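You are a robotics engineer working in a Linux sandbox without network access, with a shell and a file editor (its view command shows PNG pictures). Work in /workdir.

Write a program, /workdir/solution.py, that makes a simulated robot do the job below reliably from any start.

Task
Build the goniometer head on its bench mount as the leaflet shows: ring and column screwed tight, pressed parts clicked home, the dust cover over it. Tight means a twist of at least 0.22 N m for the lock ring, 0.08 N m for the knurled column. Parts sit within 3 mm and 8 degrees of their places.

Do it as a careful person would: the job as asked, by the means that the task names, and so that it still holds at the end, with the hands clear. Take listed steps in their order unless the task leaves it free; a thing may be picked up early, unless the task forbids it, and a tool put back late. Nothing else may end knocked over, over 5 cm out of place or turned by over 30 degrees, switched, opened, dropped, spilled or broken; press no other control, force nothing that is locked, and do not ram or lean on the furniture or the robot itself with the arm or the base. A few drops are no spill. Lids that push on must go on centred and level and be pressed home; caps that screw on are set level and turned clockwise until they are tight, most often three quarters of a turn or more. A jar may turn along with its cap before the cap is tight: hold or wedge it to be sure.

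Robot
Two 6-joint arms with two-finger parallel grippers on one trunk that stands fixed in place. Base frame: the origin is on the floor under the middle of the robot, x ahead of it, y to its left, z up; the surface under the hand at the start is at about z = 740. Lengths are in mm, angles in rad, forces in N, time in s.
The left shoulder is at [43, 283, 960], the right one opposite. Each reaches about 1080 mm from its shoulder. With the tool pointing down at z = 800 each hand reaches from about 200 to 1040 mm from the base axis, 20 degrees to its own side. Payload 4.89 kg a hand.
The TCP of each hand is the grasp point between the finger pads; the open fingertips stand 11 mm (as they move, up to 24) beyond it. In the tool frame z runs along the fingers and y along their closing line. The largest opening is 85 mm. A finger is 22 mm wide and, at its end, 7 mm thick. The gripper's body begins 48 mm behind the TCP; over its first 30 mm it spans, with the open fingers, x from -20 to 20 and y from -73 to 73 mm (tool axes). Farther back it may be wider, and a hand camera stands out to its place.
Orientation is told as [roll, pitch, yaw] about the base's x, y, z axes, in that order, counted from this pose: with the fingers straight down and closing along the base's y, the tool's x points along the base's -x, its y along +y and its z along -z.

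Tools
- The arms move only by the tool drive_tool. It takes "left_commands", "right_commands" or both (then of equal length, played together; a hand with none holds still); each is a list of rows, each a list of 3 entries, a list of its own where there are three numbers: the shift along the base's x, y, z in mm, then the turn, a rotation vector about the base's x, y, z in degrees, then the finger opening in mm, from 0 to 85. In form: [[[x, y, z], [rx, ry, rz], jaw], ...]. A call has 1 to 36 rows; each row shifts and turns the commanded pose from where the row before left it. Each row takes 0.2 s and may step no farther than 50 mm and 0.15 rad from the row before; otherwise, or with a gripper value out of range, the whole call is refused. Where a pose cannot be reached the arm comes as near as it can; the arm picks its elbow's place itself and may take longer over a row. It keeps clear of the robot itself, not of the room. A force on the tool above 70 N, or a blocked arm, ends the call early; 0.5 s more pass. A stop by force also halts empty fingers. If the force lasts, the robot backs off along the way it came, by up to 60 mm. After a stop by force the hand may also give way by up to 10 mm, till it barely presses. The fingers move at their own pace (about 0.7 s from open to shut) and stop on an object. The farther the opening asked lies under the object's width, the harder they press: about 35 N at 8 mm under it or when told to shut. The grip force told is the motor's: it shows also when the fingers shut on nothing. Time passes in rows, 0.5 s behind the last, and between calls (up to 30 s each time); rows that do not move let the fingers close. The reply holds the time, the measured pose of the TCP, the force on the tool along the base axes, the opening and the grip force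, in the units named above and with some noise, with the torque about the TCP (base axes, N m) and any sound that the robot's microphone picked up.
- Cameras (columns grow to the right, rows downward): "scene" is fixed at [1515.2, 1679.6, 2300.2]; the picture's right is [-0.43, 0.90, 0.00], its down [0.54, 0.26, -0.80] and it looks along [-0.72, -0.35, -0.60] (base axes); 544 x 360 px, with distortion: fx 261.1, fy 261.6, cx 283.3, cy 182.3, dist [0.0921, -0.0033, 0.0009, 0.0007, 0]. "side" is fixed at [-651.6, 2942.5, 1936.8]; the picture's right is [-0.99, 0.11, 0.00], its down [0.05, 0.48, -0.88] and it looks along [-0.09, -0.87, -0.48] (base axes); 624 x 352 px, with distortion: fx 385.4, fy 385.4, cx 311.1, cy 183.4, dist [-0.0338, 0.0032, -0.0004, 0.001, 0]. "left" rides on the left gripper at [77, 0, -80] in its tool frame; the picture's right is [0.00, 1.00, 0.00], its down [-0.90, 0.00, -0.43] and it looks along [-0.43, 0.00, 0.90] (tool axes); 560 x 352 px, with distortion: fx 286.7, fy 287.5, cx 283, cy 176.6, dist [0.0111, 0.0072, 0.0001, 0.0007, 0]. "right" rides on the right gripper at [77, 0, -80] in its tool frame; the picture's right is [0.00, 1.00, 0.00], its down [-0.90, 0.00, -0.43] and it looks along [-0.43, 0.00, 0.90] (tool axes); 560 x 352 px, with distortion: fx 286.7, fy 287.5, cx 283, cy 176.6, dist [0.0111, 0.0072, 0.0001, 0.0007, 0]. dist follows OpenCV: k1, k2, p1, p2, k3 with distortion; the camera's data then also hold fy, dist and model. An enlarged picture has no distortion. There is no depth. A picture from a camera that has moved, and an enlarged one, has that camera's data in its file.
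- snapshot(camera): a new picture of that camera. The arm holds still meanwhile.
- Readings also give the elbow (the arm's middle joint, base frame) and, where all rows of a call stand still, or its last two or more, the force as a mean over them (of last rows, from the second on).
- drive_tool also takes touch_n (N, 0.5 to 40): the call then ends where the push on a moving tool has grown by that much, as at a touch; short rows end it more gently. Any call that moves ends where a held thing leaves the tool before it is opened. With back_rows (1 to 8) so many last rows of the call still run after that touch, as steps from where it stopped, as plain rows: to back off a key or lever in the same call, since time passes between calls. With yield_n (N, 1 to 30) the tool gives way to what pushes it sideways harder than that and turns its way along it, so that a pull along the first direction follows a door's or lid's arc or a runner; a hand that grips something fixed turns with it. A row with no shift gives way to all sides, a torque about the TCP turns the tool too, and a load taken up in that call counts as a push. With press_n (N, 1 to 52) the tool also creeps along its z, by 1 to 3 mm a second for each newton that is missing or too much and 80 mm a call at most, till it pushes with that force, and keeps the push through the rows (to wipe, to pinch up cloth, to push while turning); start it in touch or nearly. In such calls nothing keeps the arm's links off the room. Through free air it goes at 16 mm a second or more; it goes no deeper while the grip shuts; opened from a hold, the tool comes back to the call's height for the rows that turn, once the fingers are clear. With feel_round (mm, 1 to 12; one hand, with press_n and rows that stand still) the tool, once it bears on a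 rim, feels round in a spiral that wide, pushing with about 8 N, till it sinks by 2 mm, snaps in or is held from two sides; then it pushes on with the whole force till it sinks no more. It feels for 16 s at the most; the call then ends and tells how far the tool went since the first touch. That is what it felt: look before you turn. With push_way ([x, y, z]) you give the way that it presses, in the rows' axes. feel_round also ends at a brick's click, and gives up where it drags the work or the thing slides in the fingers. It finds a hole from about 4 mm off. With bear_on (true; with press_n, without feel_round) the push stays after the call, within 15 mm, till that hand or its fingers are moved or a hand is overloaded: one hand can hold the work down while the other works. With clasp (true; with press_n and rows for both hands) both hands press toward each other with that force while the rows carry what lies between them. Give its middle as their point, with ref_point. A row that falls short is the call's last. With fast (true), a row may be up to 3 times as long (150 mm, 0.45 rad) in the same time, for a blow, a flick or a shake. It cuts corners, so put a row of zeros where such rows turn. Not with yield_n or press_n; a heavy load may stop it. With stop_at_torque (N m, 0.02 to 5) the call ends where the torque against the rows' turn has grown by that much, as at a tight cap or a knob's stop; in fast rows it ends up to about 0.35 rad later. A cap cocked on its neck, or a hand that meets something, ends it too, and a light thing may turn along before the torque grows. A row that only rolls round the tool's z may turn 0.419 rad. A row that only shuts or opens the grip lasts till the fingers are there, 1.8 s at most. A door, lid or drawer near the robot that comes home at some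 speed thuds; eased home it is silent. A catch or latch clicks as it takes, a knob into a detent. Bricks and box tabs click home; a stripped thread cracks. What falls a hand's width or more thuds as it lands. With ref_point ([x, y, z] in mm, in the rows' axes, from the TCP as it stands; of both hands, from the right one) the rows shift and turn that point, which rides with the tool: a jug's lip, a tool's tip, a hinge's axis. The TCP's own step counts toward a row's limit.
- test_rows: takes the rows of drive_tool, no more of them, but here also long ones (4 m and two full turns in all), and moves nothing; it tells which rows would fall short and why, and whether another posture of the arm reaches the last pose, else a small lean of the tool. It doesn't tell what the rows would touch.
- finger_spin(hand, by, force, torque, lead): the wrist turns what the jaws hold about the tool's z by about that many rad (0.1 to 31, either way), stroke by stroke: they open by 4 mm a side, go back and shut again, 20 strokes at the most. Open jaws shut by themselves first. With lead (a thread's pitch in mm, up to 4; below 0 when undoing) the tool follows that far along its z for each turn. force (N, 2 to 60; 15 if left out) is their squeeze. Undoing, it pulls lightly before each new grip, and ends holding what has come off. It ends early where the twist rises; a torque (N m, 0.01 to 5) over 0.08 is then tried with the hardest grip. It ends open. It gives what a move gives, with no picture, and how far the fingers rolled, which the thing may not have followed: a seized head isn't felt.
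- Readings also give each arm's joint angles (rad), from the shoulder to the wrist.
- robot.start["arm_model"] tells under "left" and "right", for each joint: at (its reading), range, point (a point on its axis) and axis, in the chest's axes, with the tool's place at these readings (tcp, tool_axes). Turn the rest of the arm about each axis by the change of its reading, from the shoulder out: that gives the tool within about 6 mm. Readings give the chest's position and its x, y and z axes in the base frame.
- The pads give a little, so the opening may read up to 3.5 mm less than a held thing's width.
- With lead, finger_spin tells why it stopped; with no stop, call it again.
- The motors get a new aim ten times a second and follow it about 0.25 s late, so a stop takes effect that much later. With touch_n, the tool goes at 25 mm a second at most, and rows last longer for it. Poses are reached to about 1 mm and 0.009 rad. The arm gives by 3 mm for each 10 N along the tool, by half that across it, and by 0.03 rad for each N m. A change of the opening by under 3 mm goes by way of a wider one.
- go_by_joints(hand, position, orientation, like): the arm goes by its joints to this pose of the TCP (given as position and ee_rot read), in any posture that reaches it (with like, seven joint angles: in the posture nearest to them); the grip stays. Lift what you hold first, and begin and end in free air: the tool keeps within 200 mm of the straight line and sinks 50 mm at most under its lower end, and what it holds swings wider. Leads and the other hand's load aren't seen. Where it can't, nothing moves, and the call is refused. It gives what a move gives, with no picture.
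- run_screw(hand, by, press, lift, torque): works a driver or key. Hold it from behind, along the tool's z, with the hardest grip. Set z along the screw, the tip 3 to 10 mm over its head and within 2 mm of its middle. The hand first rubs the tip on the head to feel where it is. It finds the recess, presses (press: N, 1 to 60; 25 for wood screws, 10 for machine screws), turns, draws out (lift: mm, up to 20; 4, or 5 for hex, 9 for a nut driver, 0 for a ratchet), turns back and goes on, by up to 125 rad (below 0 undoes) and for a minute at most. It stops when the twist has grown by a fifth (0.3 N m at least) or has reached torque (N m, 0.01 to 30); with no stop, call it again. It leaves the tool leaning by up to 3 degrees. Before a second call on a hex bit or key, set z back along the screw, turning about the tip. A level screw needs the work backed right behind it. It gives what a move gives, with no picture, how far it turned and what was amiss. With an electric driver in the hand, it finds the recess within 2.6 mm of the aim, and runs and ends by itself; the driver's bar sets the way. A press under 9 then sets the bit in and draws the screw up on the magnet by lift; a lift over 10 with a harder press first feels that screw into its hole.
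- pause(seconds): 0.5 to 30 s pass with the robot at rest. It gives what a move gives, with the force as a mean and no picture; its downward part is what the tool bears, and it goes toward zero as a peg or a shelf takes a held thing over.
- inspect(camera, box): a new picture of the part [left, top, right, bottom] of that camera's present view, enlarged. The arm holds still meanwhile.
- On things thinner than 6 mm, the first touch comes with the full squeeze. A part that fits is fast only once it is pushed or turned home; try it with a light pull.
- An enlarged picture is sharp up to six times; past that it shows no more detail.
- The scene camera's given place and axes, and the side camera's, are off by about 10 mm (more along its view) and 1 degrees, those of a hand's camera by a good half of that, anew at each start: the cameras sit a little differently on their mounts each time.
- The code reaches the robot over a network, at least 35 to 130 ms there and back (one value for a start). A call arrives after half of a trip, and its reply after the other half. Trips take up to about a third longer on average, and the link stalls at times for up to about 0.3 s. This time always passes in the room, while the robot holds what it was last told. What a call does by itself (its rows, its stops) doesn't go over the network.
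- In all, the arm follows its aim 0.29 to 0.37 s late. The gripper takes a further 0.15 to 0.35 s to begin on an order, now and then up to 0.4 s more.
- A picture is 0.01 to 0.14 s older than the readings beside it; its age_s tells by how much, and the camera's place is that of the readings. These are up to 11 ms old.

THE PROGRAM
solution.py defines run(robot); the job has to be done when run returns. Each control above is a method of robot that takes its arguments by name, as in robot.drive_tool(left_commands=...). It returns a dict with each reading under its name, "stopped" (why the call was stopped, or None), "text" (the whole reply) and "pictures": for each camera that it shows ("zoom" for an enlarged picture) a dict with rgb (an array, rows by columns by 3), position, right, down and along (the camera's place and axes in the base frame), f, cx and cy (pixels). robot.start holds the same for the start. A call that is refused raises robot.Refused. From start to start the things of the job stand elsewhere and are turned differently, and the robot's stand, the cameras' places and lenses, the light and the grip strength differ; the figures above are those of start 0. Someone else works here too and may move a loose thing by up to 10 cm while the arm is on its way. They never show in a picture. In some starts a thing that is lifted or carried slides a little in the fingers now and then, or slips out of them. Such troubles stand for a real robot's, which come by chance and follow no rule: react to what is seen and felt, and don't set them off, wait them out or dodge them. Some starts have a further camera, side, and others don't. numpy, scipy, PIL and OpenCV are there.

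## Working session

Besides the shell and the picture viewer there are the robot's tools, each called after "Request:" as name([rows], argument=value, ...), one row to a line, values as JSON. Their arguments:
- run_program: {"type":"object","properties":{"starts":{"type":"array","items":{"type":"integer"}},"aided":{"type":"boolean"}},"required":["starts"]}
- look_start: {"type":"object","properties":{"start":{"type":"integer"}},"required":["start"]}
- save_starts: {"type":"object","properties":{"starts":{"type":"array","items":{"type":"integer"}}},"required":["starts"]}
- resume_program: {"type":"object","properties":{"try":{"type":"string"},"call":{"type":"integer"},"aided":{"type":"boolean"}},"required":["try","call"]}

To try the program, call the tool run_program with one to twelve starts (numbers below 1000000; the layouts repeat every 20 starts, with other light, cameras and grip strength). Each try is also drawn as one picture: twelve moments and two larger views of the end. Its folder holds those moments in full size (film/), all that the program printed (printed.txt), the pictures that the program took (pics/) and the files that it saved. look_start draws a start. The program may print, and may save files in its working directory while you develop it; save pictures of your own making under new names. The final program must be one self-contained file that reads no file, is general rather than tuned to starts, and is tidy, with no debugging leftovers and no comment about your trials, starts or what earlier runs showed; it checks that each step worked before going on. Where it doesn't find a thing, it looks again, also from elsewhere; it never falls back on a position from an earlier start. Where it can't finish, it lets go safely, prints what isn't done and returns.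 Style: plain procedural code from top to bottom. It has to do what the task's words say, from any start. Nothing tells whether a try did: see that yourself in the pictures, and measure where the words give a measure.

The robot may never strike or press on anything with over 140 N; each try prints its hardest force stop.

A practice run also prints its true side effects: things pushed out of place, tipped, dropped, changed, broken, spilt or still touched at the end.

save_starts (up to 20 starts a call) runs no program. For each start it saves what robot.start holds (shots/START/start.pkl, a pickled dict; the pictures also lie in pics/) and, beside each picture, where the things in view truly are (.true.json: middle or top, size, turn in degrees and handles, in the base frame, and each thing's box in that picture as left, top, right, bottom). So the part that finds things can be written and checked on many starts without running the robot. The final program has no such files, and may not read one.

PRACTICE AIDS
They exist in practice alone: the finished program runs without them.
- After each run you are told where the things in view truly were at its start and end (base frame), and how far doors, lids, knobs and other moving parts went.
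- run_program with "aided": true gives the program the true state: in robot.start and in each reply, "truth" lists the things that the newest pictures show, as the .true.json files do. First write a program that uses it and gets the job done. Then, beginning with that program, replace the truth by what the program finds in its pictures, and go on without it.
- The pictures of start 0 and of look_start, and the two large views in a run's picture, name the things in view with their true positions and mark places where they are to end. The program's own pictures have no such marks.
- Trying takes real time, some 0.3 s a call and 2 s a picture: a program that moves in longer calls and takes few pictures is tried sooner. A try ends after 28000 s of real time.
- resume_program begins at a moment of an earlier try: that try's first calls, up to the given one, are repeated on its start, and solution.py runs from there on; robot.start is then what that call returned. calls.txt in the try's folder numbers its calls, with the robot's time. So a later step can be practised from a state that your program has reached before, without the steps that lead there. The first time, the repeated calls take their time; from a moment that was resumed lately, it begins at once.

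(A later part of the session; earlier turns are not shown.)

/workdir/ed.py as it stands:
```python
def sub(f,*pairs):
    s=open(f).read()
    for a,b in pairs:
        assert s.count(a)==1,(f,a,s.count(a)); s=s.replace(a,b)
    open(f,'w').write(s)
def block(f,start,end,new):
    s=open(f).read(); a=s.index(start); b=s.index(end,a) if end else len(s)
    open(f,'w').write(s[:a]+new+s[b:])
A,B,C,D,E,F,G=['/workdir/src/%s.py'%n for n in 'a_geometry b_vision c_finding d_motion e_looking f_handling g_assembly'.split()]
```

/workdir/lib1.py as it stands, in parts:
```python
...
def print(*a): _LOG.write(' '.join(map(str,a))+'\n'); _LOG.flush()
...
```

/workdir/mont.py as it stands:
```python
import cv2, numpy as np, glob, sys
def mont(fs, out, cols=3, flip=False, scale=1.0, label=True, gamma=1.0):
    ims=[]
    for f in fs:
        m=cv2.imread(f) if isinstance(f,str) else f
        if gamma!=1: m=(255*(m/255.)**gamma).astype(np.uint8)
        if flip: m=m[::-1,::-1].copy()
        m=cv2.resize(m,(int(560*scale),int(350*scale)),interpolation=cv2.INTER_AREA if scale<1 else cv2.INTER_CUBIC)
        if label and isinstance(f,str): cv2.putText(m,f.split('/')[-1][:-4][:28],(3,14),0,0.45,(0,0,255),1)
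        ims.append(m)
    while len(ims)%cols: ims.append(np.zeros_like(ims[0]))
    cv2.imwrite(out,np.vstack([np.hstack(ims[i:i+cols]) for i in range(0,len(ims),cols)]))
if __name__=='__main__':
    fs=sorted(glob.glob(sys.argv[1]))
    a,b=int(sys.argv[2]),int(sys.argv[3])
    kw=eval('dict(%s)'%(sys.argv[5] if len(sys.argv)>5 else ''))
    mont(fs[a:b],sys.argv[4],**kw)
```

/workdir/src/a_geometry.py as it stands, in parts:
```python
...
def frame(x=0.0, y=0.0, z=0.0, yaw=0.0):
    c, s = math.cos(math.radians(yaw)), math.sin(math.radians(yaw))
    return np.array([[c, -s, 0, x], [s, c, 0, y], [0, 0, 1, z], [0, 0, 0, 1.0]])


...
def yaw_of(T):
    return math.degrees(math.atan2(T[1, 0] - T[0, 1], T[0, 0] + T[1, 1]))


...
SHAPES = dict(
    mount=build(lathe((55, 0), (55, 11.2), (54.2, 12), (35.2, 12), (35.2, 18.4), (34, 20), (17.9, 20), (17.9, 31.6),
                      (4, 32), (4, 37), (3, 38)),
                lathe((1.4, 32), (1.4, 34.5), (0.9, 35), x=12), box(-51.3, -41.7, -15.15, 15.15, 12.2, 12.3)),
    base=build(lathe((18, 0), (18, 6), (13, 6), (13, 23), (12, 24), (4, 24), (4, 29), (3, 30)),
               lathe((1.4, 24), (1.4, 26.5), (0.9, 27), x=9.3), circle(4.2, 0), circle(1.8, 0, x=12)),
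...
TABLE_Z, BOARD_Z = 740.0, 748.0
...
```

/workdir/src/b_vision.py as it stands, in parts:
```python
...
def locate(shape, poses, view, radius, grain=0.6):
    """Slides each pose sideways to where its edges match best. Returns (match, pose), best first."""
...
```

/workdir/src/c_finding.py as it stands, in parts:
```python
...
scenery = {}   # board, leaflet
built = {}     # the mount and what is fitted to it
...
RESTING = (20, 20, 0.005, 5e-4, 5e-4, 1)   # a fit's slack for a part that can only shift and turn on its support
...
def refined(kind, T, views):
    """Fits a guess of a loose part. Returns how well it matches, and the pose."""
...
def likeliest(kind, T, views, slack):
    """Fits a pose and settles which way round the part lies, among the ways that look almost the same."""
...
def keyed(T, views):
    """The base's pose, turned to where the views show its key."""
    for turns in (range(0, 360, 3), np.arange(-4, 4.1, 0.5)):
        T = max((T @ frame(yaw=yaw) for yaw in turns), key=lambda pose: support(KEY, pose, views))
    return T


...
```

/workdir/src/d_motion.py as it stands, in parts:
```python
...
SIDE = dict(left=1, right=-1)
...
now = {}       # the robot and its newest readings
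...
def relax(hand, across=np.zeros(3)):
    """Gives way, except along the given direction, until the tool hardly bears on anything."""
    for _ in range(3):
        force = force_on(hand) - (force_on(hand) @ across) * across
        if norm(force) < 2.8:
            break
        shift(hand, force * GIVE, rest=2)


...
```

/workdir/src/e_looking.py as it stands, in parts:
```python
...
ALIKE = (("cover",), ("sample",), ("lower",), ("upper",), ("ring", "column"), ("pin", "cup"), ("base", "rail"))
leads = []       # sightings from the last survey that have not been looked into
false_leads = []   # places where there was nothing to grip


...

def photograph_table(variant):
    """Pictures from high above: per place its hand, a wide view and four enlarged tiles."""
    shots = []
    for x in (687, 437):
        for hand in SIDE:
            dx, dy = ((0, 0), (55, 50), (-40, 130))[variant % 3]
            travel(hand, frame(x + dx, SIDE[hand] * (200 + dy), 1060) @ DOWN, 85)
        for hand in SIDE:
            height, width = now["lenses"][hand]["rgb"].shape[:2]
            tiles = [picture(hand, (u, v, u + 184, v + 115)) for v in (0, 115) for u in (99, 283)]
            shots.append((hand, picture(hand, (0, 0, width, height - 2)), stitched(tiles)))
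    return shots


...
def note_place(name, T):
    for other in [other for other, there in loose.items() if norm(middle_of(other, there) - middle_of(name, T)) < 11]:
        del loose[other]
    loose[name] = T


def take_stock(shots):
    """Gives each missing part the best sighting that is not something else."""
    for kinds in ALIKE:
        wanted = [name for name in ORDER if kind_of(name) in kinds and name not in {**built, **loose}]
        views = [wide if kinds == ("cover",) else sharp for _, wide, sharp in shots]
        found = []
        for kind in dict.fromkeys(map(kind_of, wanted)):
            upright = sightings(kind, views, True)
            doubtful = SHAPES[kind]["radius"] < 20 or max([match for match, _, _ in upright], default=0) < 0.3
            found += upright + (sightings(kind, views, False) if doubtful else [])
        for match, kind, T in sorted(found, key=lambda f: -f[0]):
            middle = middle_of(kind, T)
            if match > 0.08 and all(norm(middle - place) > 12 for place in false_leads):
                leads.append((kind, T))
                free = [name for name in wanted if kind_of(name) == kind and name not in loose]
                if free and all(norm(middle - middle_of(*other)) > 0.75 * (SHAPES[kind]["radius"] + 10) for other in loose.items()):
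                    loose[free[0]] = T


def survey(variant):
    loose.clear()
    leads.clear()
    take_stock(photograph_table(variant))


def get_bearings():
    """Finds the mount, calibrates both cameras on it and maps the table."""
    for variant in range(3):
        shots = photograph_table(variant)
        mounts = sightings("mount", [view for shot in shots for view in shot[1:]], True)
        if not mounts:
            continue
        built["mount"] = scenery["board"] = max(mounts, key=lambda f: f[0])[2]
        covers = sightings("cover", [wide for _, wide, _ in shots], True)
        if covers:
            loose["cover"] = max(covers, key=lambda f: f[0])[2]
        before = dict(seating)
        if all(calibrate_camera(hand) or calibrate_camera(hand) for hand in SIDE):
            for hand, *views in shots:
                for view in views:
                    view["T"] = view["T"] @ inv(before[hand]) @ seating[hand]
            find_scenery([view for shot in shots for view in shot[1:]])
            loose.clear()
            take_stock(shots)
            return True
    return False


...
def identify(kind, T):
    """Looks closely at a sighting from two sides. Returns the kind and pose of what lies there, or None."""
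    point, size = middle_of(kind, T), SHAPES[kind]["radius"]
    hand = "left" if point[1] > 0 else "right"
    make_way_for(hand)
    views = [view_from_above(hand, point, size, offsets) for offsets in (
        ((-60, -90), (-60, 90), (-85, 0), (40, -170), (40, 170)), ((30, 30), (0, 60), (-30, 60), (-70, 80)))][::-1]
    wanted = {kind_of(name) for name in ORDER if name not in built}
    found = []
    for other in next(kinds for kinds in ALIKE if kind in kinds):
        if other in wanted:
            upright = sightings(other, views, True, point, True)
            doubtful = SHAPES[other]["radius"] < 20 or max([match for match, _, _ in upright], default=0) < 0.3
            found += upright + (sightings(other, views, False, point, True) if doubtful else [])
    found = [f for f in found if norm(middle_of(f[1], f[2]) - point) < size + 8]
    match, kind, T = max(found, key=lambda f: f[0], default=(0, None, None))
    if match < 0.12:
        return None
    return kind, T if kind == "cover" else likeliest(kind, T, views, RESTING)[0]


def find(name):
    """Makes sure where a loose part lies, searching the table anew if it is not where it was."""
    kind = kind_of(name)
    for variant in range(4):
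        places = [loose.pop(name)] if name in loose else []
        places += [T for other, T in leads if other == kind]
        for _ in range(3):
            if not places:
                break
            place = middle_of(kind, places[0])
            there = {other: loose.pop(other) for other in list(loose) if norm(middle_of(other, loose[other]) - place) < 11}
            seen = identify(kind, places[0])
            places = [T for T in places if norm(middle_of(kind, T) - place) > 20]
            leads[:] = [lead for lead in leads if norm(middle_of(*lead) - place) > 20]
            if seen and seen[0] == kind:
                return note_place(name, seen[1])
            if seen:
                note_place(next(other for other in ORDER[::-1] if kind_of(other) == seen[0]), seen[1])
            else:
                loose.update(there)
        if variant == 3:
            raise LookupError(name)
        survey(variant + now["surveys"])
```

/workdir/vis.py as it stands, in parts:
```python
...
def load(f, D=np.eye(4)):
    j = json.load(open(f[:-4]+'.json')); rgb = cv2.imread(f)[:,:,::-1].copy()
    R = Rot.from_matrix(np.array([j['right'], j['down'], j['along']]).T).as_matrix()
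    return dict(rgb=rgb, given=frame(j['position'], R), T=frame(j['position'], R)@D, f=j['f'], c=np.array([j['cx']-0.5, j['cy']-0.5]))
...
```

```bash
cd /workdir; cat tail.py smoke.py L.sh; nproc; free -g
```

```text
# ================================================================ DEV ONLY
import pickle as _pk, time as _tm, traceback as _tb, copy as _cp, base64 as _b64
np.set_printoptions(precision=1, suppress=True, linewidth=220)
_D = dict(n=0, depth=0, pics=[], f=None, cur='')
_NAME={'base':'head base','ring':'lock ring','rail':'rail plate','lower':'lower slide','upper':'upper slide','pin':'stop pin','column':'knurled column','cup':'pin cup','sample':'orange sample pin','cover':'dust cover','mount':'bench mount'}
def _log(*a):
    if _D['f'] is None: _D['f'] = open('log.txt', 'w')
    _D['f'].write(' ' * _D['depth'] + ' '.join(str(x) for x in a) + '\n'); _D['f'].flush()
def _v(x, p=1): return '[' + ' '.join(('%.*f' % (p, k)).replace('-0.0 ', '0 ') for k in x) + ']'
def _p(T): return '%s y%.1f t%.1f' % (_v(T[:3, 3]), yaw_of(T), tilt_of(T))
def _err(name, T):
    k = kind_of(name); P = SHAPES[k]['points']; c = put(T, (P.min(0) + P.max(0)) / 2)
    ts = [t for t in now.get('truth') or [] if t['name'] == _NAME[k]]
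    if not ts: return ''
    t = min(ts, key=lambda t: norm(c - t['centre']))
    return 'ERR%s dyaw%.1f tilt%.0f/%s' % (_v(c - t['centre']), wrapped(yaw_of(T) - t['yaw'] - 90), tilt_of(T), t.get('tilt'))
_ask = ask
def ask(control, **a):
    _D['n'] += 1
    try: _ask(control, **a)
    except Setback: 
        _log('#%d LOST' % _D['n'], now['text'][-200:].replace('\n', ' | ')); raise
    if control == 'inspect': return
    hand = next((h for h in SIDE if h + '_commands' in a), held.get('hand', _D.get('hand', 'left'))); _D['hand'] = hand
    s = ''
    if control == 'drive_tool':
        rows = a[hand + '_commands']
        s = '%s%d d%s r%s j%.0f ' % (hand[0], len(rows), _v(np.sum([r[0] for r in rows], 0)), _v(np.sum([r[1] for r in rows], 0), 0), rows[-1][2])
        s += ' '.join('%s=%s' % kv for kv in a.items() if 'commands' not in kv[0] and kv[0] != 'push_way')
    else: s = control
    extra = [l for l in now['text'].split('\n') if l and not l.startswith(('left_', 'right_', 'clock', 'chest', 'truth')) and 'joints allow' not in l]
    extra = ' '.join(extra).replace('the force on the tool changed by as much as was asked', 'TOUCH')
    if 'TOUCH' in extra: extra = 'TOUCH' + (' snap' if 'snap' in extra else '')
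    part = ''
    if held.get('hand') == hand and _D['cur'] in SEATS and SEATS[_D['cur']][0] in built:
        o = put(inv(seat_of(_D['cur'])), (pose_of(hand) @ held['pose'])[:3, 3])
        if norm(o) < 60: part = 'P' + _v(o)
    _log('#%d t%.0f' % (_D['n'], now['clock']), s, '>', _v(now[hand + '_position']), part, 'F' + _v(now[hand + '_contact_force']), 'Mz%.2f' % now[hand + '_moment'][2], 'op%.1f/%.0f' % (now[hand + '_opening'], now[hand + '_grip_force']), extra[:170])
_picture = picture
def picture(hand, box):
    v = _picture(hand, box)
    _D['pics'].append(dict(n=_D['n'], hand=hand, f=v['f'], cx=v['centre'][0] + 0.5, cy=v['centre'][1] + 0.5, tool=pose_of(hand), opening=now[hand + '_opening'], seating=seating[hand].copy(),
        state=_cp.deepcopy(dict(scenery=scenery, built=built, loose=loose, held=held)), truth=now.get('truth'), by=[f.name for f in _tb.extract_stack()[:-1] if f.name not in ('w', 'run', '<module>')][-4:], cur=_D['cur']))
    _log('#%d pic' % _D['n'], hand, _D['pics'][-1]['by'][-2:])
    return v
def _wrap(name, before=lambda *a, **k: '', after=lambda r, *a, **k: r):
    f = globals()[name]
    def w(*a, **k):
        _log('@' + name, before(*a, **k)); _D['depth'] += 1; t0 = _tm.process_time()
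        try: r = f(*a, **k)
        except Exception as e:
            _D['depth'] -= 1; _log('!' + name, repr(e)); raise
        _D['depth'] -= 1
        _log('=' + name, after(r, *a, **k), 'cpu%.0f' % (_tm.process_time() - t0)); return r
    globals()[name] = w
def _stock(): return ' | '.join('%s %s %s' % (n, _p(T), '') for n, T in loose.items())
def _heldinfo():
    if not held: return ''
    return 'held %s %s' % (_v(held['pose'][:3, 3]), _v(np.degrees(rotation_of(held['pose'] @ inv(_D.get('hp', held['pose'])))))) + ' ' + _err(held['name'], pose_of(held['hand']) @ held['pose'])
def _plan(c, name, *a):
    if not c: return None
    hand, grip, w, o, goal = c
    return '%s w%d+%d tip%s yaw%d/%d lean%d/%d' % (hand, w, o - w, _v(put(grip, [0, 0, fingertip(w)])), yaw_of(loose[name] @ grip @ DOWN), yaw_of(goal @ grip @ DOWN), tilt_of(loose[name] @ grip @ DOWN), tilt_of(goal @ grip @ DOWN))
def _fit_on(name):
    _D['cur'] = name
    _pk.dump(dict(n=_D['n'], scenery=scenery, built=built, loose=loose, aim=aim, jaw=jaw, seating=seating, leads=leads, false_leads=false_leads,
                  now={k: v for k, v in now.items() if k not in ('robot', 'pictures', 'lenses')}, lenses={h: dict(now['lenses'][h], rgb=now['lenses'][h]['rgb'].shape) for h in SIDE}), open('state_%s.pkl' % name, 'wb'))
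    _pk.dump(_D['pics'], open('pics.pkl', 'wb'))
    return '%s t%.0f call %d' % (name, now['clock'], _D['n'])
def _picked(name, hand, grip, *a):
    _D['hp'] = inv(grip); return name
_wrap('get_bearings', after=lambda r: '%s mount %s leaflet %s | %s' % (r, _p(built['mount']) if r else '', _p(scenery['leaflet']) if 'leaflet' in scenery else None, _stock()))
_wrap('calibrate_camera', lambda h: h, lambda r, h: '%s %s %s mount %s %s' % (r, _v(seating[h][:3, 3]), _v(np.degrees(rotation_of(seating[h])), 2), _p(built['mount']), _err('mount', built['mount'])))
_wrap('survey', lambda v: v, lambda r, v: _stock())
_wrap('identify', lambda k, T: k + ' ' + _p(T), lambda r, k, T: r and '%s %s %s' % (r[0], _p(r[1]), _err(*r)))
_wrap('plan', lambda n, *a: n, _plan)
_wrap('pick', _picked, lambda r, *a: '%s %s' % (r, _heldinfo()))
_wrap('check_load', after=lambda r, h: _heldinfo())
_wrap('measure_head', after=lambda r, h: ' | '.join('%s %s %s' % (n, _p(built[n]), _err(n, built[n])) for n in dict.fromkeys(['mount', list(built)[-1]])))
_wrap('where_on_head', after=lambda r, n, h: None if r is None else _v(r) + ' truth: ' + _err(n, seat_of(n)))
_wrap('fit_on', _fit_on)
for _n in ('insert', 'slide_on', 'screw_tight', 'set_aside', 'put_down', 'nudge_home', 'back_off'):
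    if _n in globals(): _wrap(_n)
for _n in ('fit', 'likeliest'):
    def _mk(f, nm):
        def w(*a, **k):
            r = f(*a, **k)
            caller = _tb.extract_stack(limit=3)
            if any(c.name in ('pick', 'measure_head', 'where_on_head', 'check_load') for c in caller[-2:-1]) or caller[-2].name.startswith('<') and caller[0].name in ('pick', 'where_on_head', 'check_load'):
                _D.setdefault('m', []).append(round(r[1], 2))
            return r
        return w
    globals()[_n] = _mk(globals()[_n], _n)
_log0 = _log
def _log(*a):
    m = _D.pop('m', None)
    if m: _log0('~', m)
    _log0(*a)
_run = run
_RESUME = None
def run(robot):
    try:
        if _RESUME:
            S = _pk.loads(_b64.b64decode(_RESUME))
            for k in ('scenery', 'built', 'loose', 'aim', 'jaw', 'seating'): globals()[k].update(S[k])
            leads[:] = S['leads']; false_leads[:] = S['false_leads']; _D['n'] = 0
            lenses = {h: dict(l, rgb=np.zeros(l['rgb'], np.uint8)) for h, l in S['lenses'].items()}
            st = dict(S['now']); st.update(robot.start); st['pictures'] = lenses
            robot.start.update(st)
            keep = _cp.deepcopy({k: S[k] for k in ('aim', 'jaw', 'seating')})
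            def gb():
                for k in keep: globals()[k].update(keep[k])
                return True
            fo = fit_on
            globals().update(get_bearings=gb, fit_on=lambda name: name in built or fo(name))
        _run(robot)
    except Exception:
        _log(_tb.format_exc()); print(_tb.format_exc()[-900:])
    finally:
        _log('END t%.0f calls %d' % (now['clock'], _D['n']))
        _pk.dump(_D['pics'], open('pics.pkl', 'wb'))
import os,pickle,sys
import p1, numpy as np
k=int(sys.argv[1]); p1.setup(k); TL=dict(p1.loose); TM=p1.built['mount']; TS=dict(p1.scenery)
os.makedirs('/tmp/smoke',exist_ok=True); src=open('/workdir/solution.py').read(); os.chdir('/tmp/smoke')
a,b=src.split('# ================================================================ DEV ONLY')
G={}; exec(compile(a,'solution.py','exec'),G)
G['fit']=lambda s,T,*a,**k:(T,0.8); G['locate']=lambda s,P,*a,**k:[(1,T) for T in P]; G['likeliest']=lambda k,T,*a:(T,0.8)
G['calibrate']=lambda v,m:(np.eye(4),m,0.8); G['find_scenery']=lambda v:G['scenery'].update(TS)
def sightings(kind,views,upright,near=None,together=False):
    if kind=='mount': return [(0.8,kind,TM)]
    return [(0.8,kind,T) for n,T in TL.items() if n.rstrip('12')==kind and upright and (near is None or np.linalg.norm(T[:2,3]-near[:2])<45)]
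G['sightings']=sightings
exec(compile('\n'*a.count('\n')+b,'solution.py','exec'),G)
from scipy.spatial.transform import Rotation as R
class Robot:
    class Refused(Exception): pass
    def __init__(s):
        s.start=pickle.load(open(f'/workdir/shots/{k%20}/start.pkl','rb')); s.r=dict(s.start); s.r['text']=''; s.rolled=0; s.part=None
        s.T={h:p1.frame(*s.r[h+'_position']) for h in ('left','right')}
    def drive_tool(s,**a):
        s.r['stopped']=None; s.r['text']=''
        for h in ('left','right'):
            rows=a.get(h+'_commands',[]); assert len(rows)<=36
            for d,r,j in rows:
                roll=abs(np.radians(r)@s.T[h][:3,2]); 
                assert np.linalg.norm(d)<=50 and 0<=j<=85 and (np.linalg.norm(np.radians(r))<=0.15 or roll<=0.419 and np.linalg.norm(np.radians(r))-roll<1e-3),(d,r,j)
                s.T[h][:3,3]+=d; s.T[h][:3,:3]=R.from_rotvec(np.radians(r)).as_matrix()@s.T[h][:3,:3]; s.r['clock']+=0.2
                s.r[h+'_joint angles']=list(s.r[h+'_joint angles']); s.r[h+'_joint angles'][6]+=np.radians(r[2])*(1 if h=='left' else -1)
                cur=G['_D']['cur']; w=s.r[h+'_opening']
                if j==0 and w>0 and cur and not s.part:
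                    tip=s.T[h][:3,3]; s.part=cur
                    s.r[h+'_opening']=s.w
                elif j>0:
                    if s.part and G['_D'].get('last'): 
                        n,T=G['_D'].pop('last'); TL[min(TL,key=lambda o:np.linalg.norm(TL[o][:3,3]-n[:3,3]))]=T
                    s.r[h+'_opening']=j; s.part=None
                if j==0 and 'stop_at_torque' in a or s.rolled>25.5 and j==0:
                    s.rolled+=-np.radians(r[2])
                    if s.rolled>25.1: s.r[h+'_moment']=[0,0,(s.rolled-25.1)*0.5]; s.r['stopped']='torque' if 'stop_at_torque' in a else None
                    if s.r['stopped']: s.rolled+=0.45; break
            if rows:
                if G['held']: G['_D']['last']=(G['held']['origin'],s.T[h]@G['DOWN']@G['held']['pose'])
                s.r[h+'_position']=s.T[h][:3,3].tolist(); s.r[h+'_ee_rot']=R.from_matrix(s.T[h][:3,:3]).as_euler('xyz').tolist()
                an=G['angles_for'](h,s.T[h]@G['DOWN'])
                if an is None: G['_log']('NOREACH')
                else: 
                    if abs(an[6]-s.r[h+'_joint angles'][6])>3: G['_log']('WRAP',an[6],s.r[h+'_joint angles'][6])
                    s.r[h+'_joint angles']=an.tolist()
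        return s.r
    def pause(s,seconds): return s.r
    def inspect(s,camera,box):
        assert 0<=box[0]<box[2]<=560 and 0<=box[1]<box[3]<=352,box
        return dict(s.r,pictures=dict(zoom=dict(rgb=np.zeros((350,560,3),np.uint8),f=286*560/(box[2]-box[0]),cx=280,cy=175)))
rob=Robot()
pk=G['pick']
def pick(n,h,g,w,o): rob.w=w; rob.rolled=0; rob.r[h+'_moment']=[0,0,0]; return pk(n,h,g,w,o)
G['pick']=pick
G['run'](rob)
#!/bin/bash
# L.sh run part [from to]: compact log of one part's step
awk -v p="$2" '/^@fit_on/{on=($2==p)} on' runs/$1/log.txt | grep -v " pic " | sed -E 's/(left|right) joints allow.*\]//; s/ r\[-?0 -?0 -?0\]//; s/-0\.0([] ])/0\1/g; s/\.0([] ])/\1/g; s/ cpu[0-9]$//; s/  +/ /g; s/ t[0-9]+ / /; s/> \[[^]]*\] P/P/; s/d\[0 0 0\] //' | sed -n "${3:-1},${4:-9999}p" | cut -c1-170
2
               total        used        free      shared  buff/cache   available
Mem:               3           0           3           0           0           3
Swap:              0           0           0
```

```bash
cd /workdir; cp -r src src_bak1; cat > e1.py <<'EOF'
exec(open('ed.py').read())
sub(E,
('''leads = []       # sightings from the last survey that have not been looked into
false_leads = []   # places where there was nothing to grip
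''','''VANTAGES = itertools.cycle(((0, 0), (55, 50), (0, 0), (-40, 130)))   # each survey looks from somewhat elsewhere
leads = []         # sightings from the last survey that have not been looked into
false_leads = []   # places where there was nothing to grip
'''),
('def photograph_table(variant):','def photograph_table():'),
('''    shots = []
    for x in (687, 437):
        for hand in SIDE:
            dx, dy = ((0, 0), (55, 50), (-40, 130))[variant % 3]
''','''    shots, (dx, dy) = [], next(VANTAGES)
    for x in (687, 437):
        for hand in SIDE:
'''),
('def survey(variant):','def survey():'),
('take_stock(photograph_table(variant))','take_stock(photograph_table())'),
('''    for variant in range(3):
        shots = photograph_table(variant)
''','''    for _ in range(3):
        shots = photograph_table()
'''),
('''        built["mount"] = scenery["board"] = max(mounts, key=lambda f: f[0])[2]
''','''        mount = max(mounts, key=lambda f: f[0])[2]
        built["mount"] = scenery["board"] = frame(*mount[:2, 3], BOARD_Z, yaw_of(mount))
'''),
('''    found = []
    for other in next(kinds''','''    match, again = refined(kind, locate(SHAPES[kind], [T], views[0], 10)[0][1], views)
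    found = [(0.9 * match, kind, again)]
    for other in next(kinds'''),
('''    return kind, T if kind == "cover" else likeliest(kind, T, views, RESTING)[0]
''','''    if kind != "cover":
        T = likeliest(kind, T, views, RESTING)[0]
    return kind, keyed(T, views) if kind == "base" else T
'''),
('''    for variant in range(4):
        places''','''    for surveys_left in (3, 2, 1, 0):
        places'''),
('''            if seen and seen[0] == kind:
                return note_place(name, seen[1])
''','''            if seen and seen[0] == kind:
                leads[:] = [lead for lead in leads if lead[0] != kind or name == "pin1"]
                return note_place(name, seen[1])
'''),
('''        if variant == 3:
            raise LookupError(name)
        survey(variant + now["surveys"])
''','''        if surveys_left:
            survey()
    raise LookupError(name)
'''))
EOF
python3 e1.py; cat dev.py | head -80; cat rp.py
```

```text
import glob,pickle,time,sys
exec(''.join(open(f).read() for f in sorted(glob.glob('/workdir/src/*.py'))))
np.set_printoptions(precision=2,suppress=True,linewidth=200)
if 'PAD' not in globals(): PAD=120
CAM0=frame(77,0,-80); CAM0[:3,:3]=Rotation.from_matrix(np.array([[0,1,0],[-0.9028,0,-0.43],[-0.43,0,0.9028]]).T).as_matrix()
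def vw(l,D=np.eye(4)):
    return view_of(l['pic'],l[l['hand']],D,l.get('open',(85,85))[l['hand']=='right'])
STARTS=(100,101,103,104,106,107,109,114,115,116,117,118)
def data(k): return pickle.load(open(f'/workdir/runs/013_start{k}/log.pkl','rb'))
def draw(items,view,k=1,gamma=0.7,flip=True):
    m=cv2.resize((255*(view['rgb'][:,:,::-1]/255.)**gamma).astype(np.uint8),None,fx=k,fy=k,interpolation=cv2.INTER_CUBIC)
    for shape,T in items:
        W,N,e,s=measure(shape,T,view,0.4)
        for (u,v),g in zip(project(view,W),s):
            cv2.circle(m,(int((u+0.5)*k*16-8),int((v+0.5)*k*16-8)),12,(0,255,0) if g>0.5 else (255,0,255),-1,cv2.LINE_AA,4)
    return m[::-1,::-1].copy() if flip else m
def ortho(view, T, box, scale=14, gamma=0.7, grid=5):
    x0,x1,y0,y1=box
    X,Y=np.meshgrid(x0+(np.arange(int((x1-x0)*scale))+0.5)/scale, y1-(np.arange(int((y1-y0)*scale))+0.5)/scale)
    uv=project(view,put(T,np.dstack([X,Y,0*X]))).astype(np.float32)
    m=cv2.remap(view['rgb'],uv[...,0],uv[...,1],cv2.INTER_CUBIC)[:,:,::-1]
    m=(255*(m/255.)**gamma).astype(np.uint8).copy(); o=m.copy()
    for k in range(int(math.ceil(x0/grid))*grid,int(x1)+1,grid):
        u=int((k-x0)*scale); cv2.line(o,(u,0),(u,9999),(0,0,255),1); cv2.putText(m,str(k),(u+1,10),0,0.35,(255,0,0),1); cv2.putText(o,str(k),(u+1,10),0,0.35,(255,0,0),1)
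    for k in range(int(math.ceil(y0/grid))*grid,int(y1)+1,grid):
        u=int((y1-k)*scale); cv2.line(o,(0,u),(9999,u),(0,0,255),1); cv2.putText(m,str(k),(1,u-1),0,0.35,(255,0,0),1); cv2.putText(o,str(k),(1,u-1),0,0.35,(255,0,0),1)
    return cv2.addWeighted(m,0.65,o,0.35,0)
from mont import mont
NAME={'base':'head base','ring':'lock ring','rail':'rail plate','lower':'lower slide','upper':'upper slide','pin':'stop pin','column':'knurled column','cup':'pin cup','sample':'orange sample pin','cover':'dust cover','mount':'bench mount'}
KIND={v:k for k,v in NAME.items()}
def truth_pose(t):
    n=KIND[t['name']]; o={'rail':(0,4.25),'lower':(-4.25,0)}.get(n,(0,0))
    return frame(*t['centre'][:2],t['foot_top_z'][0],t['yaw']+90)@frame(-o[0],-o[1])
def centre_of(kind,T):
    P=SHAPES[kind]['points']; return put(T,(P.min(0)+P.max(0))/2)
def survey(k,calibrated=True):
    L=data(k); Ds=pickle.load(open('/workdir/D.pkl','rb'))
    t=[vw(l,Ds[k,l['hand']] if calibrated else np.eye(4)) for l in L if l['tag']=='survey']
    return L,[stitched(t[i:i+4]) for i in range(0,16,4)]
from dev import *
from PIL import Image
def pics(run):
    P=pickle.load(open(f'/workdir/runs/{run}/pics.pkl','rb'))
    F=sorted(glob.glob(f'/workdir/runs/{run}/pics/*_zoom.png'),key=lambda f:int(f.split('/')[-1].split('_')[0]))
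    for p,f in zip(P,F): p['run']=run; p['file']=f
    return P
def view(p,seat=None):
    rgb=np.array(Image.open(p['file']).convert('RGB'))
    return view_of(dict(rgb=rgb,f=p['f'],cx=p['cx'],cy=p['cy']),p['tool'],p['seating'] if seat is None else seat,p['opening'])
def restore(p):
    for k in ('scenery','built','loose','held'): globals()[k].clear(); globals()[k].update(p['state'][k])
def tr(p,kind,near=None):
    ts=[t for t in p['truth'] or [] if t['name']==NAME[kind_of(kind)]]
    return min(ts,key=lambda t:0 if near is None else norm(t['centre']-near[:3])) if ts else None
```

```bash
cd /workdir; ls runs | tail -8; for p in base ring; do ./L.sh 015_start25 $p | head -90; done
```

```text
013_start116
013_start117
013_start118
014_start19
015_start19
015_start22
015_start25
015_start30
@fit_on base call 50
 @identify base [603.8 -154.3 748] y-0.8 t0.0
 #51 r23 d[-76 -34.3 155] r[0 0 -120] j85 > [543.8 -64.6 990.5] F[-0.4 0.2 -0.9] Mz0.02 op85.4/0 
 #53 r8 d[90 -120 0] j85 > [636.4 -185.6 990.8] F[0 0.1 -0.3] Mz0.01 op85.4/0 
 =identify base [603.9 -154.9 748] y1 ERR[-0.1 0.1 0] dyaw-1 tilt0/0 cpu10
 @plan base
 =plan right w26+12 tip[0 0 8] yaw-5/-6 lean0/0
 @pick base
 #55 r10 d[-29.9 29.4 -170.3] r[0 -0 -5] j38 > [603 -157.7 819.4] F[-0.6 0 -0.2] Mz-0.02 op37.6/0 
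 ~ [0.67, 0.72]
 #57 r4 d[1.5 -0.6 -26] r[0 -0 1] j38 > [604.4 -156.5 793.8] F[0 -1 -0.2] Mz-0.02 op37.6/0 
 #58 r3 d[0.8 0.7 0] j38 > [606.2 -155.9 793.8] F[0.3 0.5 0.9] Mz0.01 op37.6/0 
 #59 r3 d[-0.6 0.3 0] j38 > [605.5 -154.8 793.7] F[-0.5 0.2 -0.9] Mz0.01 op38.0/0 
 #60 r3 d[-0.1 -0.5 0] j38 > [604.8 -155.3 793.6] F[0.1 -0.5 0.2] Mz0.00 op38.0/0 
 #61 r6 d[0 0 -14] j38 touch_n=4 > [604.5 -155.3 779.7] F[0.5 -0.8 0.1] Mz0.02 op37.5/0 
 #62 r1 j0 > [604.4 -155.4 779.8] F[-0.2 0.2 -1.1] Mz-0.02 op25.6/36 
 ~ [0.72, 0.76]
 #64 r5 d[0 0 24] j0 > [606 -155.7 803.6] F[0.1 0.5 -0.9] Mz0.00 op25.6/35 
 =pick True held [0.2 -0.1 31.8] [0.1 3.4 4] ERR[1.7 0.1 -0.2] dyaw-4.5 tilt3/0
 @insert 
 #65 r13 d[46.5 124.2 35.1] r[-0 -3 2] j0 P[32.9 -1.1 23.8] F[-0.4 0.9 -1] Mz0.00 op25.6/36 
 @check_load 
 ~ [0.79, 0.75, 0.79, 0.78]
 =check_load held [0.2 -0.1 31.8] [0.1 3.4 4] ERR[1 -0.2 -0.2] dyaw-4.9 tilt0/3
 @measure_head 
 ~ [0.65]
 =measure_head mount [619.7 -30 750] y-0.1 t0.1 ERR[-0.3 -0.1 2] dyaw-0.1 tilt0/0
 #68 r4 d[-33.3 1.2 0] j0 P[-0.1 -1 25.4] F[0.5 0.8 -0.8] Mz0.03 op25.6/36 
 #69 r5 d[0 0 -16] j0 P[0.7 -0.7 9.2] F[0.1 0 -1.3] Mz-0.02 op25.6/36 
 #70 r3 d[-0.5 0.5 -0.1] j0 P[0.3 0.1 8.9] F[-0.1 -0.5 -0.7] Mz0.03 op25.6/36 
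 #71 r8 d[0 0 -10.1] j0 touch_n=3 P[0.3 -0.1 2.5] F[1.3 0.7 -0.6] Mz0.00 op25.6/36 TOUCH
 #72 r8 j0 press_n=6 P[0.9 -0.2 -0.2] F[0.9 -3.2 4.9] Mz-0.07 op25.6/36 
 #73 r3 d[0.1 -0.5 2.1] j0 P[0.8 -0.2 -0.2] F[3.1 1.4 0] Mz-0.03 op25.6/36 
 #74 r3 d[0.5 0.2 0] j0 P[0.8 -0.2 -0.1] F[1.3 0.7 -0.2] Mz-0.03 op25.6/36 
 @check_load 
 ~ [0.82, 0.82, 0.82, 0.77]
 =check_load held [-0.4 -0.1 31.1] [-0.1 -1.4 4] ERR[0.8 -0.2 0.5] dyaw-5.1 tilt5/4
 =insert True
 #76 r1 j33 > [618.7 -30.1 813.6] F[0 -0.4 -0.3] Mz0.00 op32.8/0 
 #77 r4 d[-1.5 0.2 24] j33 > [617.7 -30.9 836.4] F[0.3 0.9 0.1] Mz-0.03 op32.8/0 
 @where_on_head 
 #78 r5 d[-8.2 0.4 17.5] r[0 4 0] j85 > [608.4 -29.7 854.4] F[-0.4 0.4 0.7] Mz0.00 op85.1/0 
 @measure_head 
 ~ [0.58]
 =measure_head mount [619.6 -30 750] y-0.1 t0.1 ERR[-0.4 0 2] dyaw-0.1 tilt0/0
 ~ [0.77, 0.77, 0.77, 0.46, 0.47]
 =where_on_head [0 0 0.2] truth: ERR[-0.4 -0.1 2] dyaw-2.1 tilt0/0
=fit_on True cpu13
@fit_on ring call 79
 @identify ring [744.9 14.2 748] y27 t0.0
 #80 r15 d[-179.7 -390.3 203] r[-0 -0 2] j85 > [429.9 -420 1059.5] F[-1.1 0.1 1] Mz-0.01 op85.1/0 
 #81 l17 d[254.9 -495.8 -70] j85 > [685.6 -75.6 986.6] F[-0.5 -0.5 0.3] Mz-0.01 op85.0/0 
 #83 l8 d[90 120 0] j85 > [773.9 44.7 987] F[-0.5 0.2 0] Mz0.01 op85.0/0 
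 =identify ring [744.6 15 748] y13.4 ERR[0.6 0 0.5] dyaw-114.6 tilt0/0
 @plan ring
 =plan left w50+12 tip[0 0 4.5] yaw0/0 lean0/0
 @pick ring
 #85 l11 d[-30.4 -29.2 -176.8] j62 > [746.6 14.9 810.1] F[-0.2 1.2 -0.1] Mz0.01 op62.3/0 
 ~ [0.66, 0.66]
 #87 l4 d[0.2 -0.1 -26] r[-0 -0 -2] j62 > [746.6 15.1 783.1] F[-0.7 0.6 0.5] Mz0.02 op62.3/0 
 #88 l3 d[-1.8 -0.2 4.1] j62 > [744 14.8 788] F[-0.4 -1 -0.3] Mz0.00 op62.3/0 
 #89 l3 d[0.6 0.1 -0.6] j62 > [745 15 786.7] F[0.4 0 -0.6] Mz0.02 op62.3/0 
 #90 l6 d[0 0 -14] j62 touch_n=4 > [744 14.9 773.7] F[0 0.1 0.3] Mz-0.01 op62.3/0 
 #91 l1 j0 > [743.8 15.3 773.9] F[-0.4 -0.2 0.1] Mz0.00 op49.6/35 
 ~ [0.71, 0.72]
 #93 l5 d[0 0 24] j0 > [744 15.6 797.1] F[-0.1 -0.1 -0.4] Mz0.00 op49.6/36 
 =pick True held [-0.9 0.1 25.9] [-0.1 0.6 0] ERR[1 -0.4 -0.3] dyaw-116.8 tilt1/0
 @insert 
 #94 l11 d[-86.6 -44.4 53.2] r[-0 -1 4] j0 > [658.2 -29.4 850.5] F[0.7 -0.2 -1.6] Mz0.02 op49.6/36 
 @check_load 
 ~ [0.72, 0.72, 0.46, 0.54]
 =check_load held [-1 0 25] [-0.1 -1.6 0] ERR[1.1 -0.4 1] dyaw-116.9 tilt2/1
 @measure_head 
 ~ [0.7, 0.73]
 =measure_head mount [620 -30.1 750] y-0.2 t0.1 ERR[0 -0.1 2] dyaw-0.2 tilt0/0 | base [619.9 -30 782] y1.1 t0.1 ERR[-0.1 -0.1 2] dyaw-0.9 tilt0/0
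 #97 l4 d[-38.7 -0.7 0] r[-0 2 -0] j0 P[-0.2 -0.1 49.2] F[-0.2 -0.5 -0.8] Mz0.00 op49.6/36 
 #98 l6 d[0 0 -27.9] j0 P[-1.4 0.3 21.7] F[-0.1 0.3 -0.7] Mz0.01 op49.6/35 
 #99 l3 d[1.4 -0.2 -0.7] j0 P[0 -0.4 21.4] F[0.7 -0.9 -1] Mz0.01 op49.6/35 
 #100 l3 d[0 0.3 -0.3] j0 P[1 0.2 20.8] F[1.4 0.1 -1.5] Mz0.01 op49.6/36 
 #101 l3 d[-0.7 -0.1 0.1] j0 P[0.5 1.2 20.7] F[0.3 -0.1 -1.8] Mz-0.03 op49.6/36 
 #102 l3 d[-0.3 -0.9 0.2] j0 P[-0.3 0.7 21.1] F[0.3 0.6 -1.1] Mz0.01 op49.6/36 
 #103 l3 d[0.3 -0.5 -0.1] j0 P[-0.1 -0.2 21.2] F[-0.4 0.2 -0.8] Mz0.03 op49.6/36 
 #104 l12 d[0 0 -18.4] j0 touch_n=3 P[-0.1 -0.3 13.4] F[0.4 0.4 -1.8] Mz-0.01 op49.6/35 TOUCH
 #105 l8 j0 press_n=5 P[0 -0.3 6.6] F[2.7 1.2 0.6] Mz0.01 op49.6/36 
 #106 l3 d[0.4 0.2 0.3] j0 P[0 -0.4 6.1] F[0.3 0.7 -1.1] Mz-0.01 op49.6/35 
 @check_load 
 ~ [0.67, 0.67, 0.65, 0.58]
 =check_load held [-1 0 25] [-0.1 -1.6 0] ERR[0.9 0.5 0.6] dyaw-116.9 tilt0/1
 #108 l5 d[0 0 17.9] j0 P[0.1 -0.2 24.8] F[0.4 -0.2 -1.8] Mz0.01 op49.6/36 
 #109 l11 d[39.8 0.9 23.3] j0 > [659.2 -30.4 848.5] F[-0.1 0.8 -2] Mz0.00 op49.6/36 
 @check_load 
 ~ [0.73, 0.73, 0.51, 0.47]
 =check_load held [-1 0 25] [-0.1 -1.6 0] ERR[0.4 -0.4 1] dyaw-116.4 tilt0/1
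 @measure_head 
 ~ [0.67, 0.7]
 =measure_head mount [619.7 -30.1 750] y-0.1 t0.1 ERR[-0.3 -0.2 2] dyaw-0.1 tilt0/0 | base [619.5 -30.1 782] y1.9 t0.1 ERR[-0.5 -0.1 2] dyaw-0.1 tilt0/0
 #112 l4 d[-40.3 -0.8 0] j0 P[0.1 -0.5 46.4] F[0 -0.3 -0.7] Mz-0.04 op49.6/35 
 #113 l6 d[0 0 -27] j0 P[-0.2 -1.1 20] F[-0.2 0.3 -1.3] Mz0.00 op49.6/35 
 #114 l3 d[0.2 1.1 1] j0 P[0 0 20.8] F[-0.5 0.9 -1.8] Mz-0.02 op49.6/36 
 #115 l12 d[0 0 -18] j0 touch_n=3 P[0 0 15] F[0.8 1.3 -2.3] Mz0.02 op49.6/36 TOUCH
 #116 l8 j0 press_n=9 feel_round=2.5 P[-0.3 0.3 1.9] F[-0.5 4.9 5.1] Mz0.00 op49.6/35 
 #117 l3 d[-0.1 0.7 2.1] j0 P[-0.3 0.2 1.9] F[0.1 0.3 -2.6] Mz-0.02 op49.6/36 
 @check_load 
 ~ [0.68, 0.68, 0.71, 0.66]
 =check_load held [-1 0 25] [-0.1 -1.6 0] ERR[1.4 -0.1 0.4] dyaw-114.4 tilt0/0
 =insert True
 #119 l1 j57 > [619.1 -30.2 803] F[-0.6 0.1 0.2] Mz0.02 op56.9/0 
 #120 l4 d[0.7 -0.2 24] j57 > [618.5 -31 827.2] F[-0.2 -0.2 0.5] Mz-0.01 op56.9/0 
 @where_on_head 
 #121 l1 d[0 0 1] j57 > [619.5 -30.6 828.4] F[-0.6 -0.7 -0.1] Mz-0.02 op56.9/0 
 #122 l5 d[-10 -0.8 27] r[-0 -2 -0] j85 > [609.6 -31.1 855.1] F[0.2 0 1.1] Mz0.00 op85.2/0 
 @measure_head 
 ~ [0.52, 0.36]
 =measure_head mount [618.3 -30.1 750] y-0.7 t0.1 ERR[0.3 -0.2 2] dyaw-0.7 tilt0/0 | base [618.6 -30.1 782] y1.1 t0.1 ERR[0.6 -0.1 2] dyaw-0.9 tilt0/0
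 ~ [0.74, 0.74, 0.74, 0.74, 0.44]
 =where_on_head [0 0 4.3] truth: ERR[0.3 -0.2 -1.5] dyaw-130.7 tilt0/0
 @screw_tight 
 #124 l2 d[8.7 0.3 -21.8] j60 > [617.6 -31.7 833.6] F[-0.3 0.3 0] Mz0.02 op59.9/0 
 #125 l9 d[0 0 -30] j60 touch_n=4 > [618.1 -31.7 803] F[0.3 -1.1 0.5] Mz0.03 op59.9/0 
 #126 l3 d[0.2 1.5 2.2] j60 > [618.2 -30 805.5] F[0.7 1.2 0.3] Mz0.02 op59.9/0 
 #127 l1 j58 > [618.2 -30 805.5] F[-0.8 -1.2 -0.6] Mz0.01 op58.3/0 
 #128 l6 r[0 0 136] j58 > [618.1 -29.9 805.5] F[0.3 -0.9 -0.5] Mz-0.01 op58.3/0 
 #129 l3 d[0.1 -0.2 -0.3] j58 > [618.1 -30 805.6] F[0.8 0.4 -0.4] Mz-0.02 op58.3/0 
 #130 l1 j0 > [618.2 -29.8 805.6] F[-0.8 -0.2 2.6] Mz0.00 op49.6/35 
 #131 l14 d[0 0 -0.9] r[0 0 -327] j0 stop_at_torque=0.18 > [617.8 -30 805] F[-1.1 0.2 5.1] Mz0.05 op49.6/36 
 #132 l1 j58 > [617.8 -30 805] F[0.2 0.5 0.1] Mz-0.01 op58.2/0 
 #133 l14 r[0 0 327] j58 > [618.5 -30.2 803.9] F[0.3 0.3 0.8] Mz0.00 op58.2/0 
 #134 l3 j58 > [618.6 -30.1 804] F[0.6 0 -0.3] Mz0.00 op58.2/0 
 #135 l1 j0 > [618.5 -30.2 804] F[0.2 -0.1 -0.9] Mz-0.01 op49.8/36 
 #136 l14 d[0 0 -0.9] r[0 0 -327] j0 stop_at_torque=0.18 > [618.5 -30 803.1] F[0.4 0.4 2.5] Mz0.03 op49.8/36 
 #137 l1 j58 > [618.3 -30 802.2] F[-0.7 -0.6 -0.2] Mz-0.01 op58.4/0 
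 #138 l14 r[0 0 327] j58 > [617.8 -29.6 802.4] F[1.2 -0.5 0.1] Mz0.00 op58.4/0 
 #139 l3 j58 > [617.9 -29.6 802.6] F[1.1 1.5 0.3] Mz0.03 op58.4/0 
 #140 l1 j0 > [617.8 -29.6 802.6] F[0.6 0.6 -0.1] Mz0.00 op49.9/36 
 #141 l14 d[0 0 -0.9] r[0 0 -327] j0 stop_at_torque=0.18 > [617.6 -29.8 801.5] F[-3.3 0.7 2.9] Mz0.08 op49.9/35 
 #142 l1 j58 > [618.6 -29.5 800.5] F[-0.5 -0.2 -0.6] Mz0.02 op58.5/0 
 #143 l14 r[0 0 327] j58 > [618.1 -29.9 800.8] F[0 -0.1 -0.3] Mz-0.02 op58.5/0 
 #144 l3 j58 > [618.1 -30 800.7] F[0 -1.1 -0.7] Mz-0.01 op58.5/0 
```

```bash
cd /workdir; for p in rail pin1 pin2 cup sample; do echo "== $p"; ./L.sh 015_start25 $p | awk '/@insert/{on=1} /=insert|!insert/{print; on=0} on' | grep -E "touch_n|press_n|=insert|snap|LOST" | head -12; done; python3 - <<'EOF'
import json,glob
for t in json.load(open(glob.glob('shots/19/pics/*scene*.true.json')[0])) if isinstance(json.load(open(glob.glob('shots/19/pics/*scene*.true.json')[0])),list) else json.load(open(glob.glob('shots/19/pics/*scene*.true.json')[0]))['things']:
    if 'pin' in t['name']: print(t)
EOF
```

```text
== rail
 #266 r8 d[0 0 -10.3] j0 touch_n=3 P[0.4 0.1 3.2] F[0.1 0.1 0.4] Mz-0.01 op50.0/35 TOUCH
 #267 r8 j0 press_n=18 P[1.8 -1 -2.9] F[-2.5 -7.7 18.6] Mz0.02 op50.0/35 heard: snap
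 =insert True
== pin1
 #634 l4 d[0 0 -7] j0 touch_n=3 P[0.1 0.7 7.3] F[-0.4 0.8 -0.5] Mz0.05 op12.0/36 
 #642 l7 d[0 0 -8.6] j0 touch_n=3 P[0 0 1.5] F[1.1 -1.3 -1.1] Mz0.02 op12.0/36 TOUCH
 #643 l8 j0 press_n=14 P[0.5 -0.3 -3.6] F[-1.8 1.7 14.2] Mz0.01 op12.0/36 heard: snap
 =insert True
== pin2
 #727 r4 d[0 0 -7] j0 touch_n=3 P[-1.4 -0.6 8.9] F[-0.8 1.4 2.6] Mz0.01 op11.9/35 
 #734 r7 d[0 0 -9.1] j0 touch_n=3 P[-0.2 0.1 7.8] F[-6.4 0.7 2.3] Mz-0.05 op12.0/36 TOUCH
 #735 r8 j0 press_n=14 P[-0.3 0.6 6.1] F[-11.5 0.8 12.9] Mz-0.05 op12.0/36 
 =insert True
== cup
 #852 r7 d[0 0 -9.9] j0 touch_n=3 P[0.5 0 2.6] F[-1.1 0.8 -0.3] Mz-0.01 op18.3/36 TOUCH
 #853 r8 j0 press_n=14 P[0.9 0.2 -2] F[0 -0.7 13.2] Mz0.00 op18.3/36 heard: snap
 =insert True
== sample
{'name': 'orange sample pin', 'centre': [570.0, -280.0, 771.0], 'size': [12.0, 12.0, 22.0], 'yaw': -90.0, 'tilt': 0, 'foot_top_z': [760.0, 781.0]}
{'name': 'stop pin', 'centre': [494.0, -105.0, 755.0], 'size': [12.0, 12.0, 30.0], 'yaw': -75.0, 'tilt': 0, 'foot_top_z': [740.0, 770.0]}
{'name': 'stop pin', 'centre': [542.0, -96.0, 763.0], 'size': [12.0, 12.0, 30.0], 'yaw': -38.0, 'tilt': 0, 'foot_top_z': [748.0, 778.0]}
{'name': 'pin cup', 'centre': [768.0, -53.0, 755.0], 'size': [18.0, 18.0, 14.0], 'yaw': 123.0, 'tilt': 0, 'foot_top_z': [748.0, 762.0]}
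```

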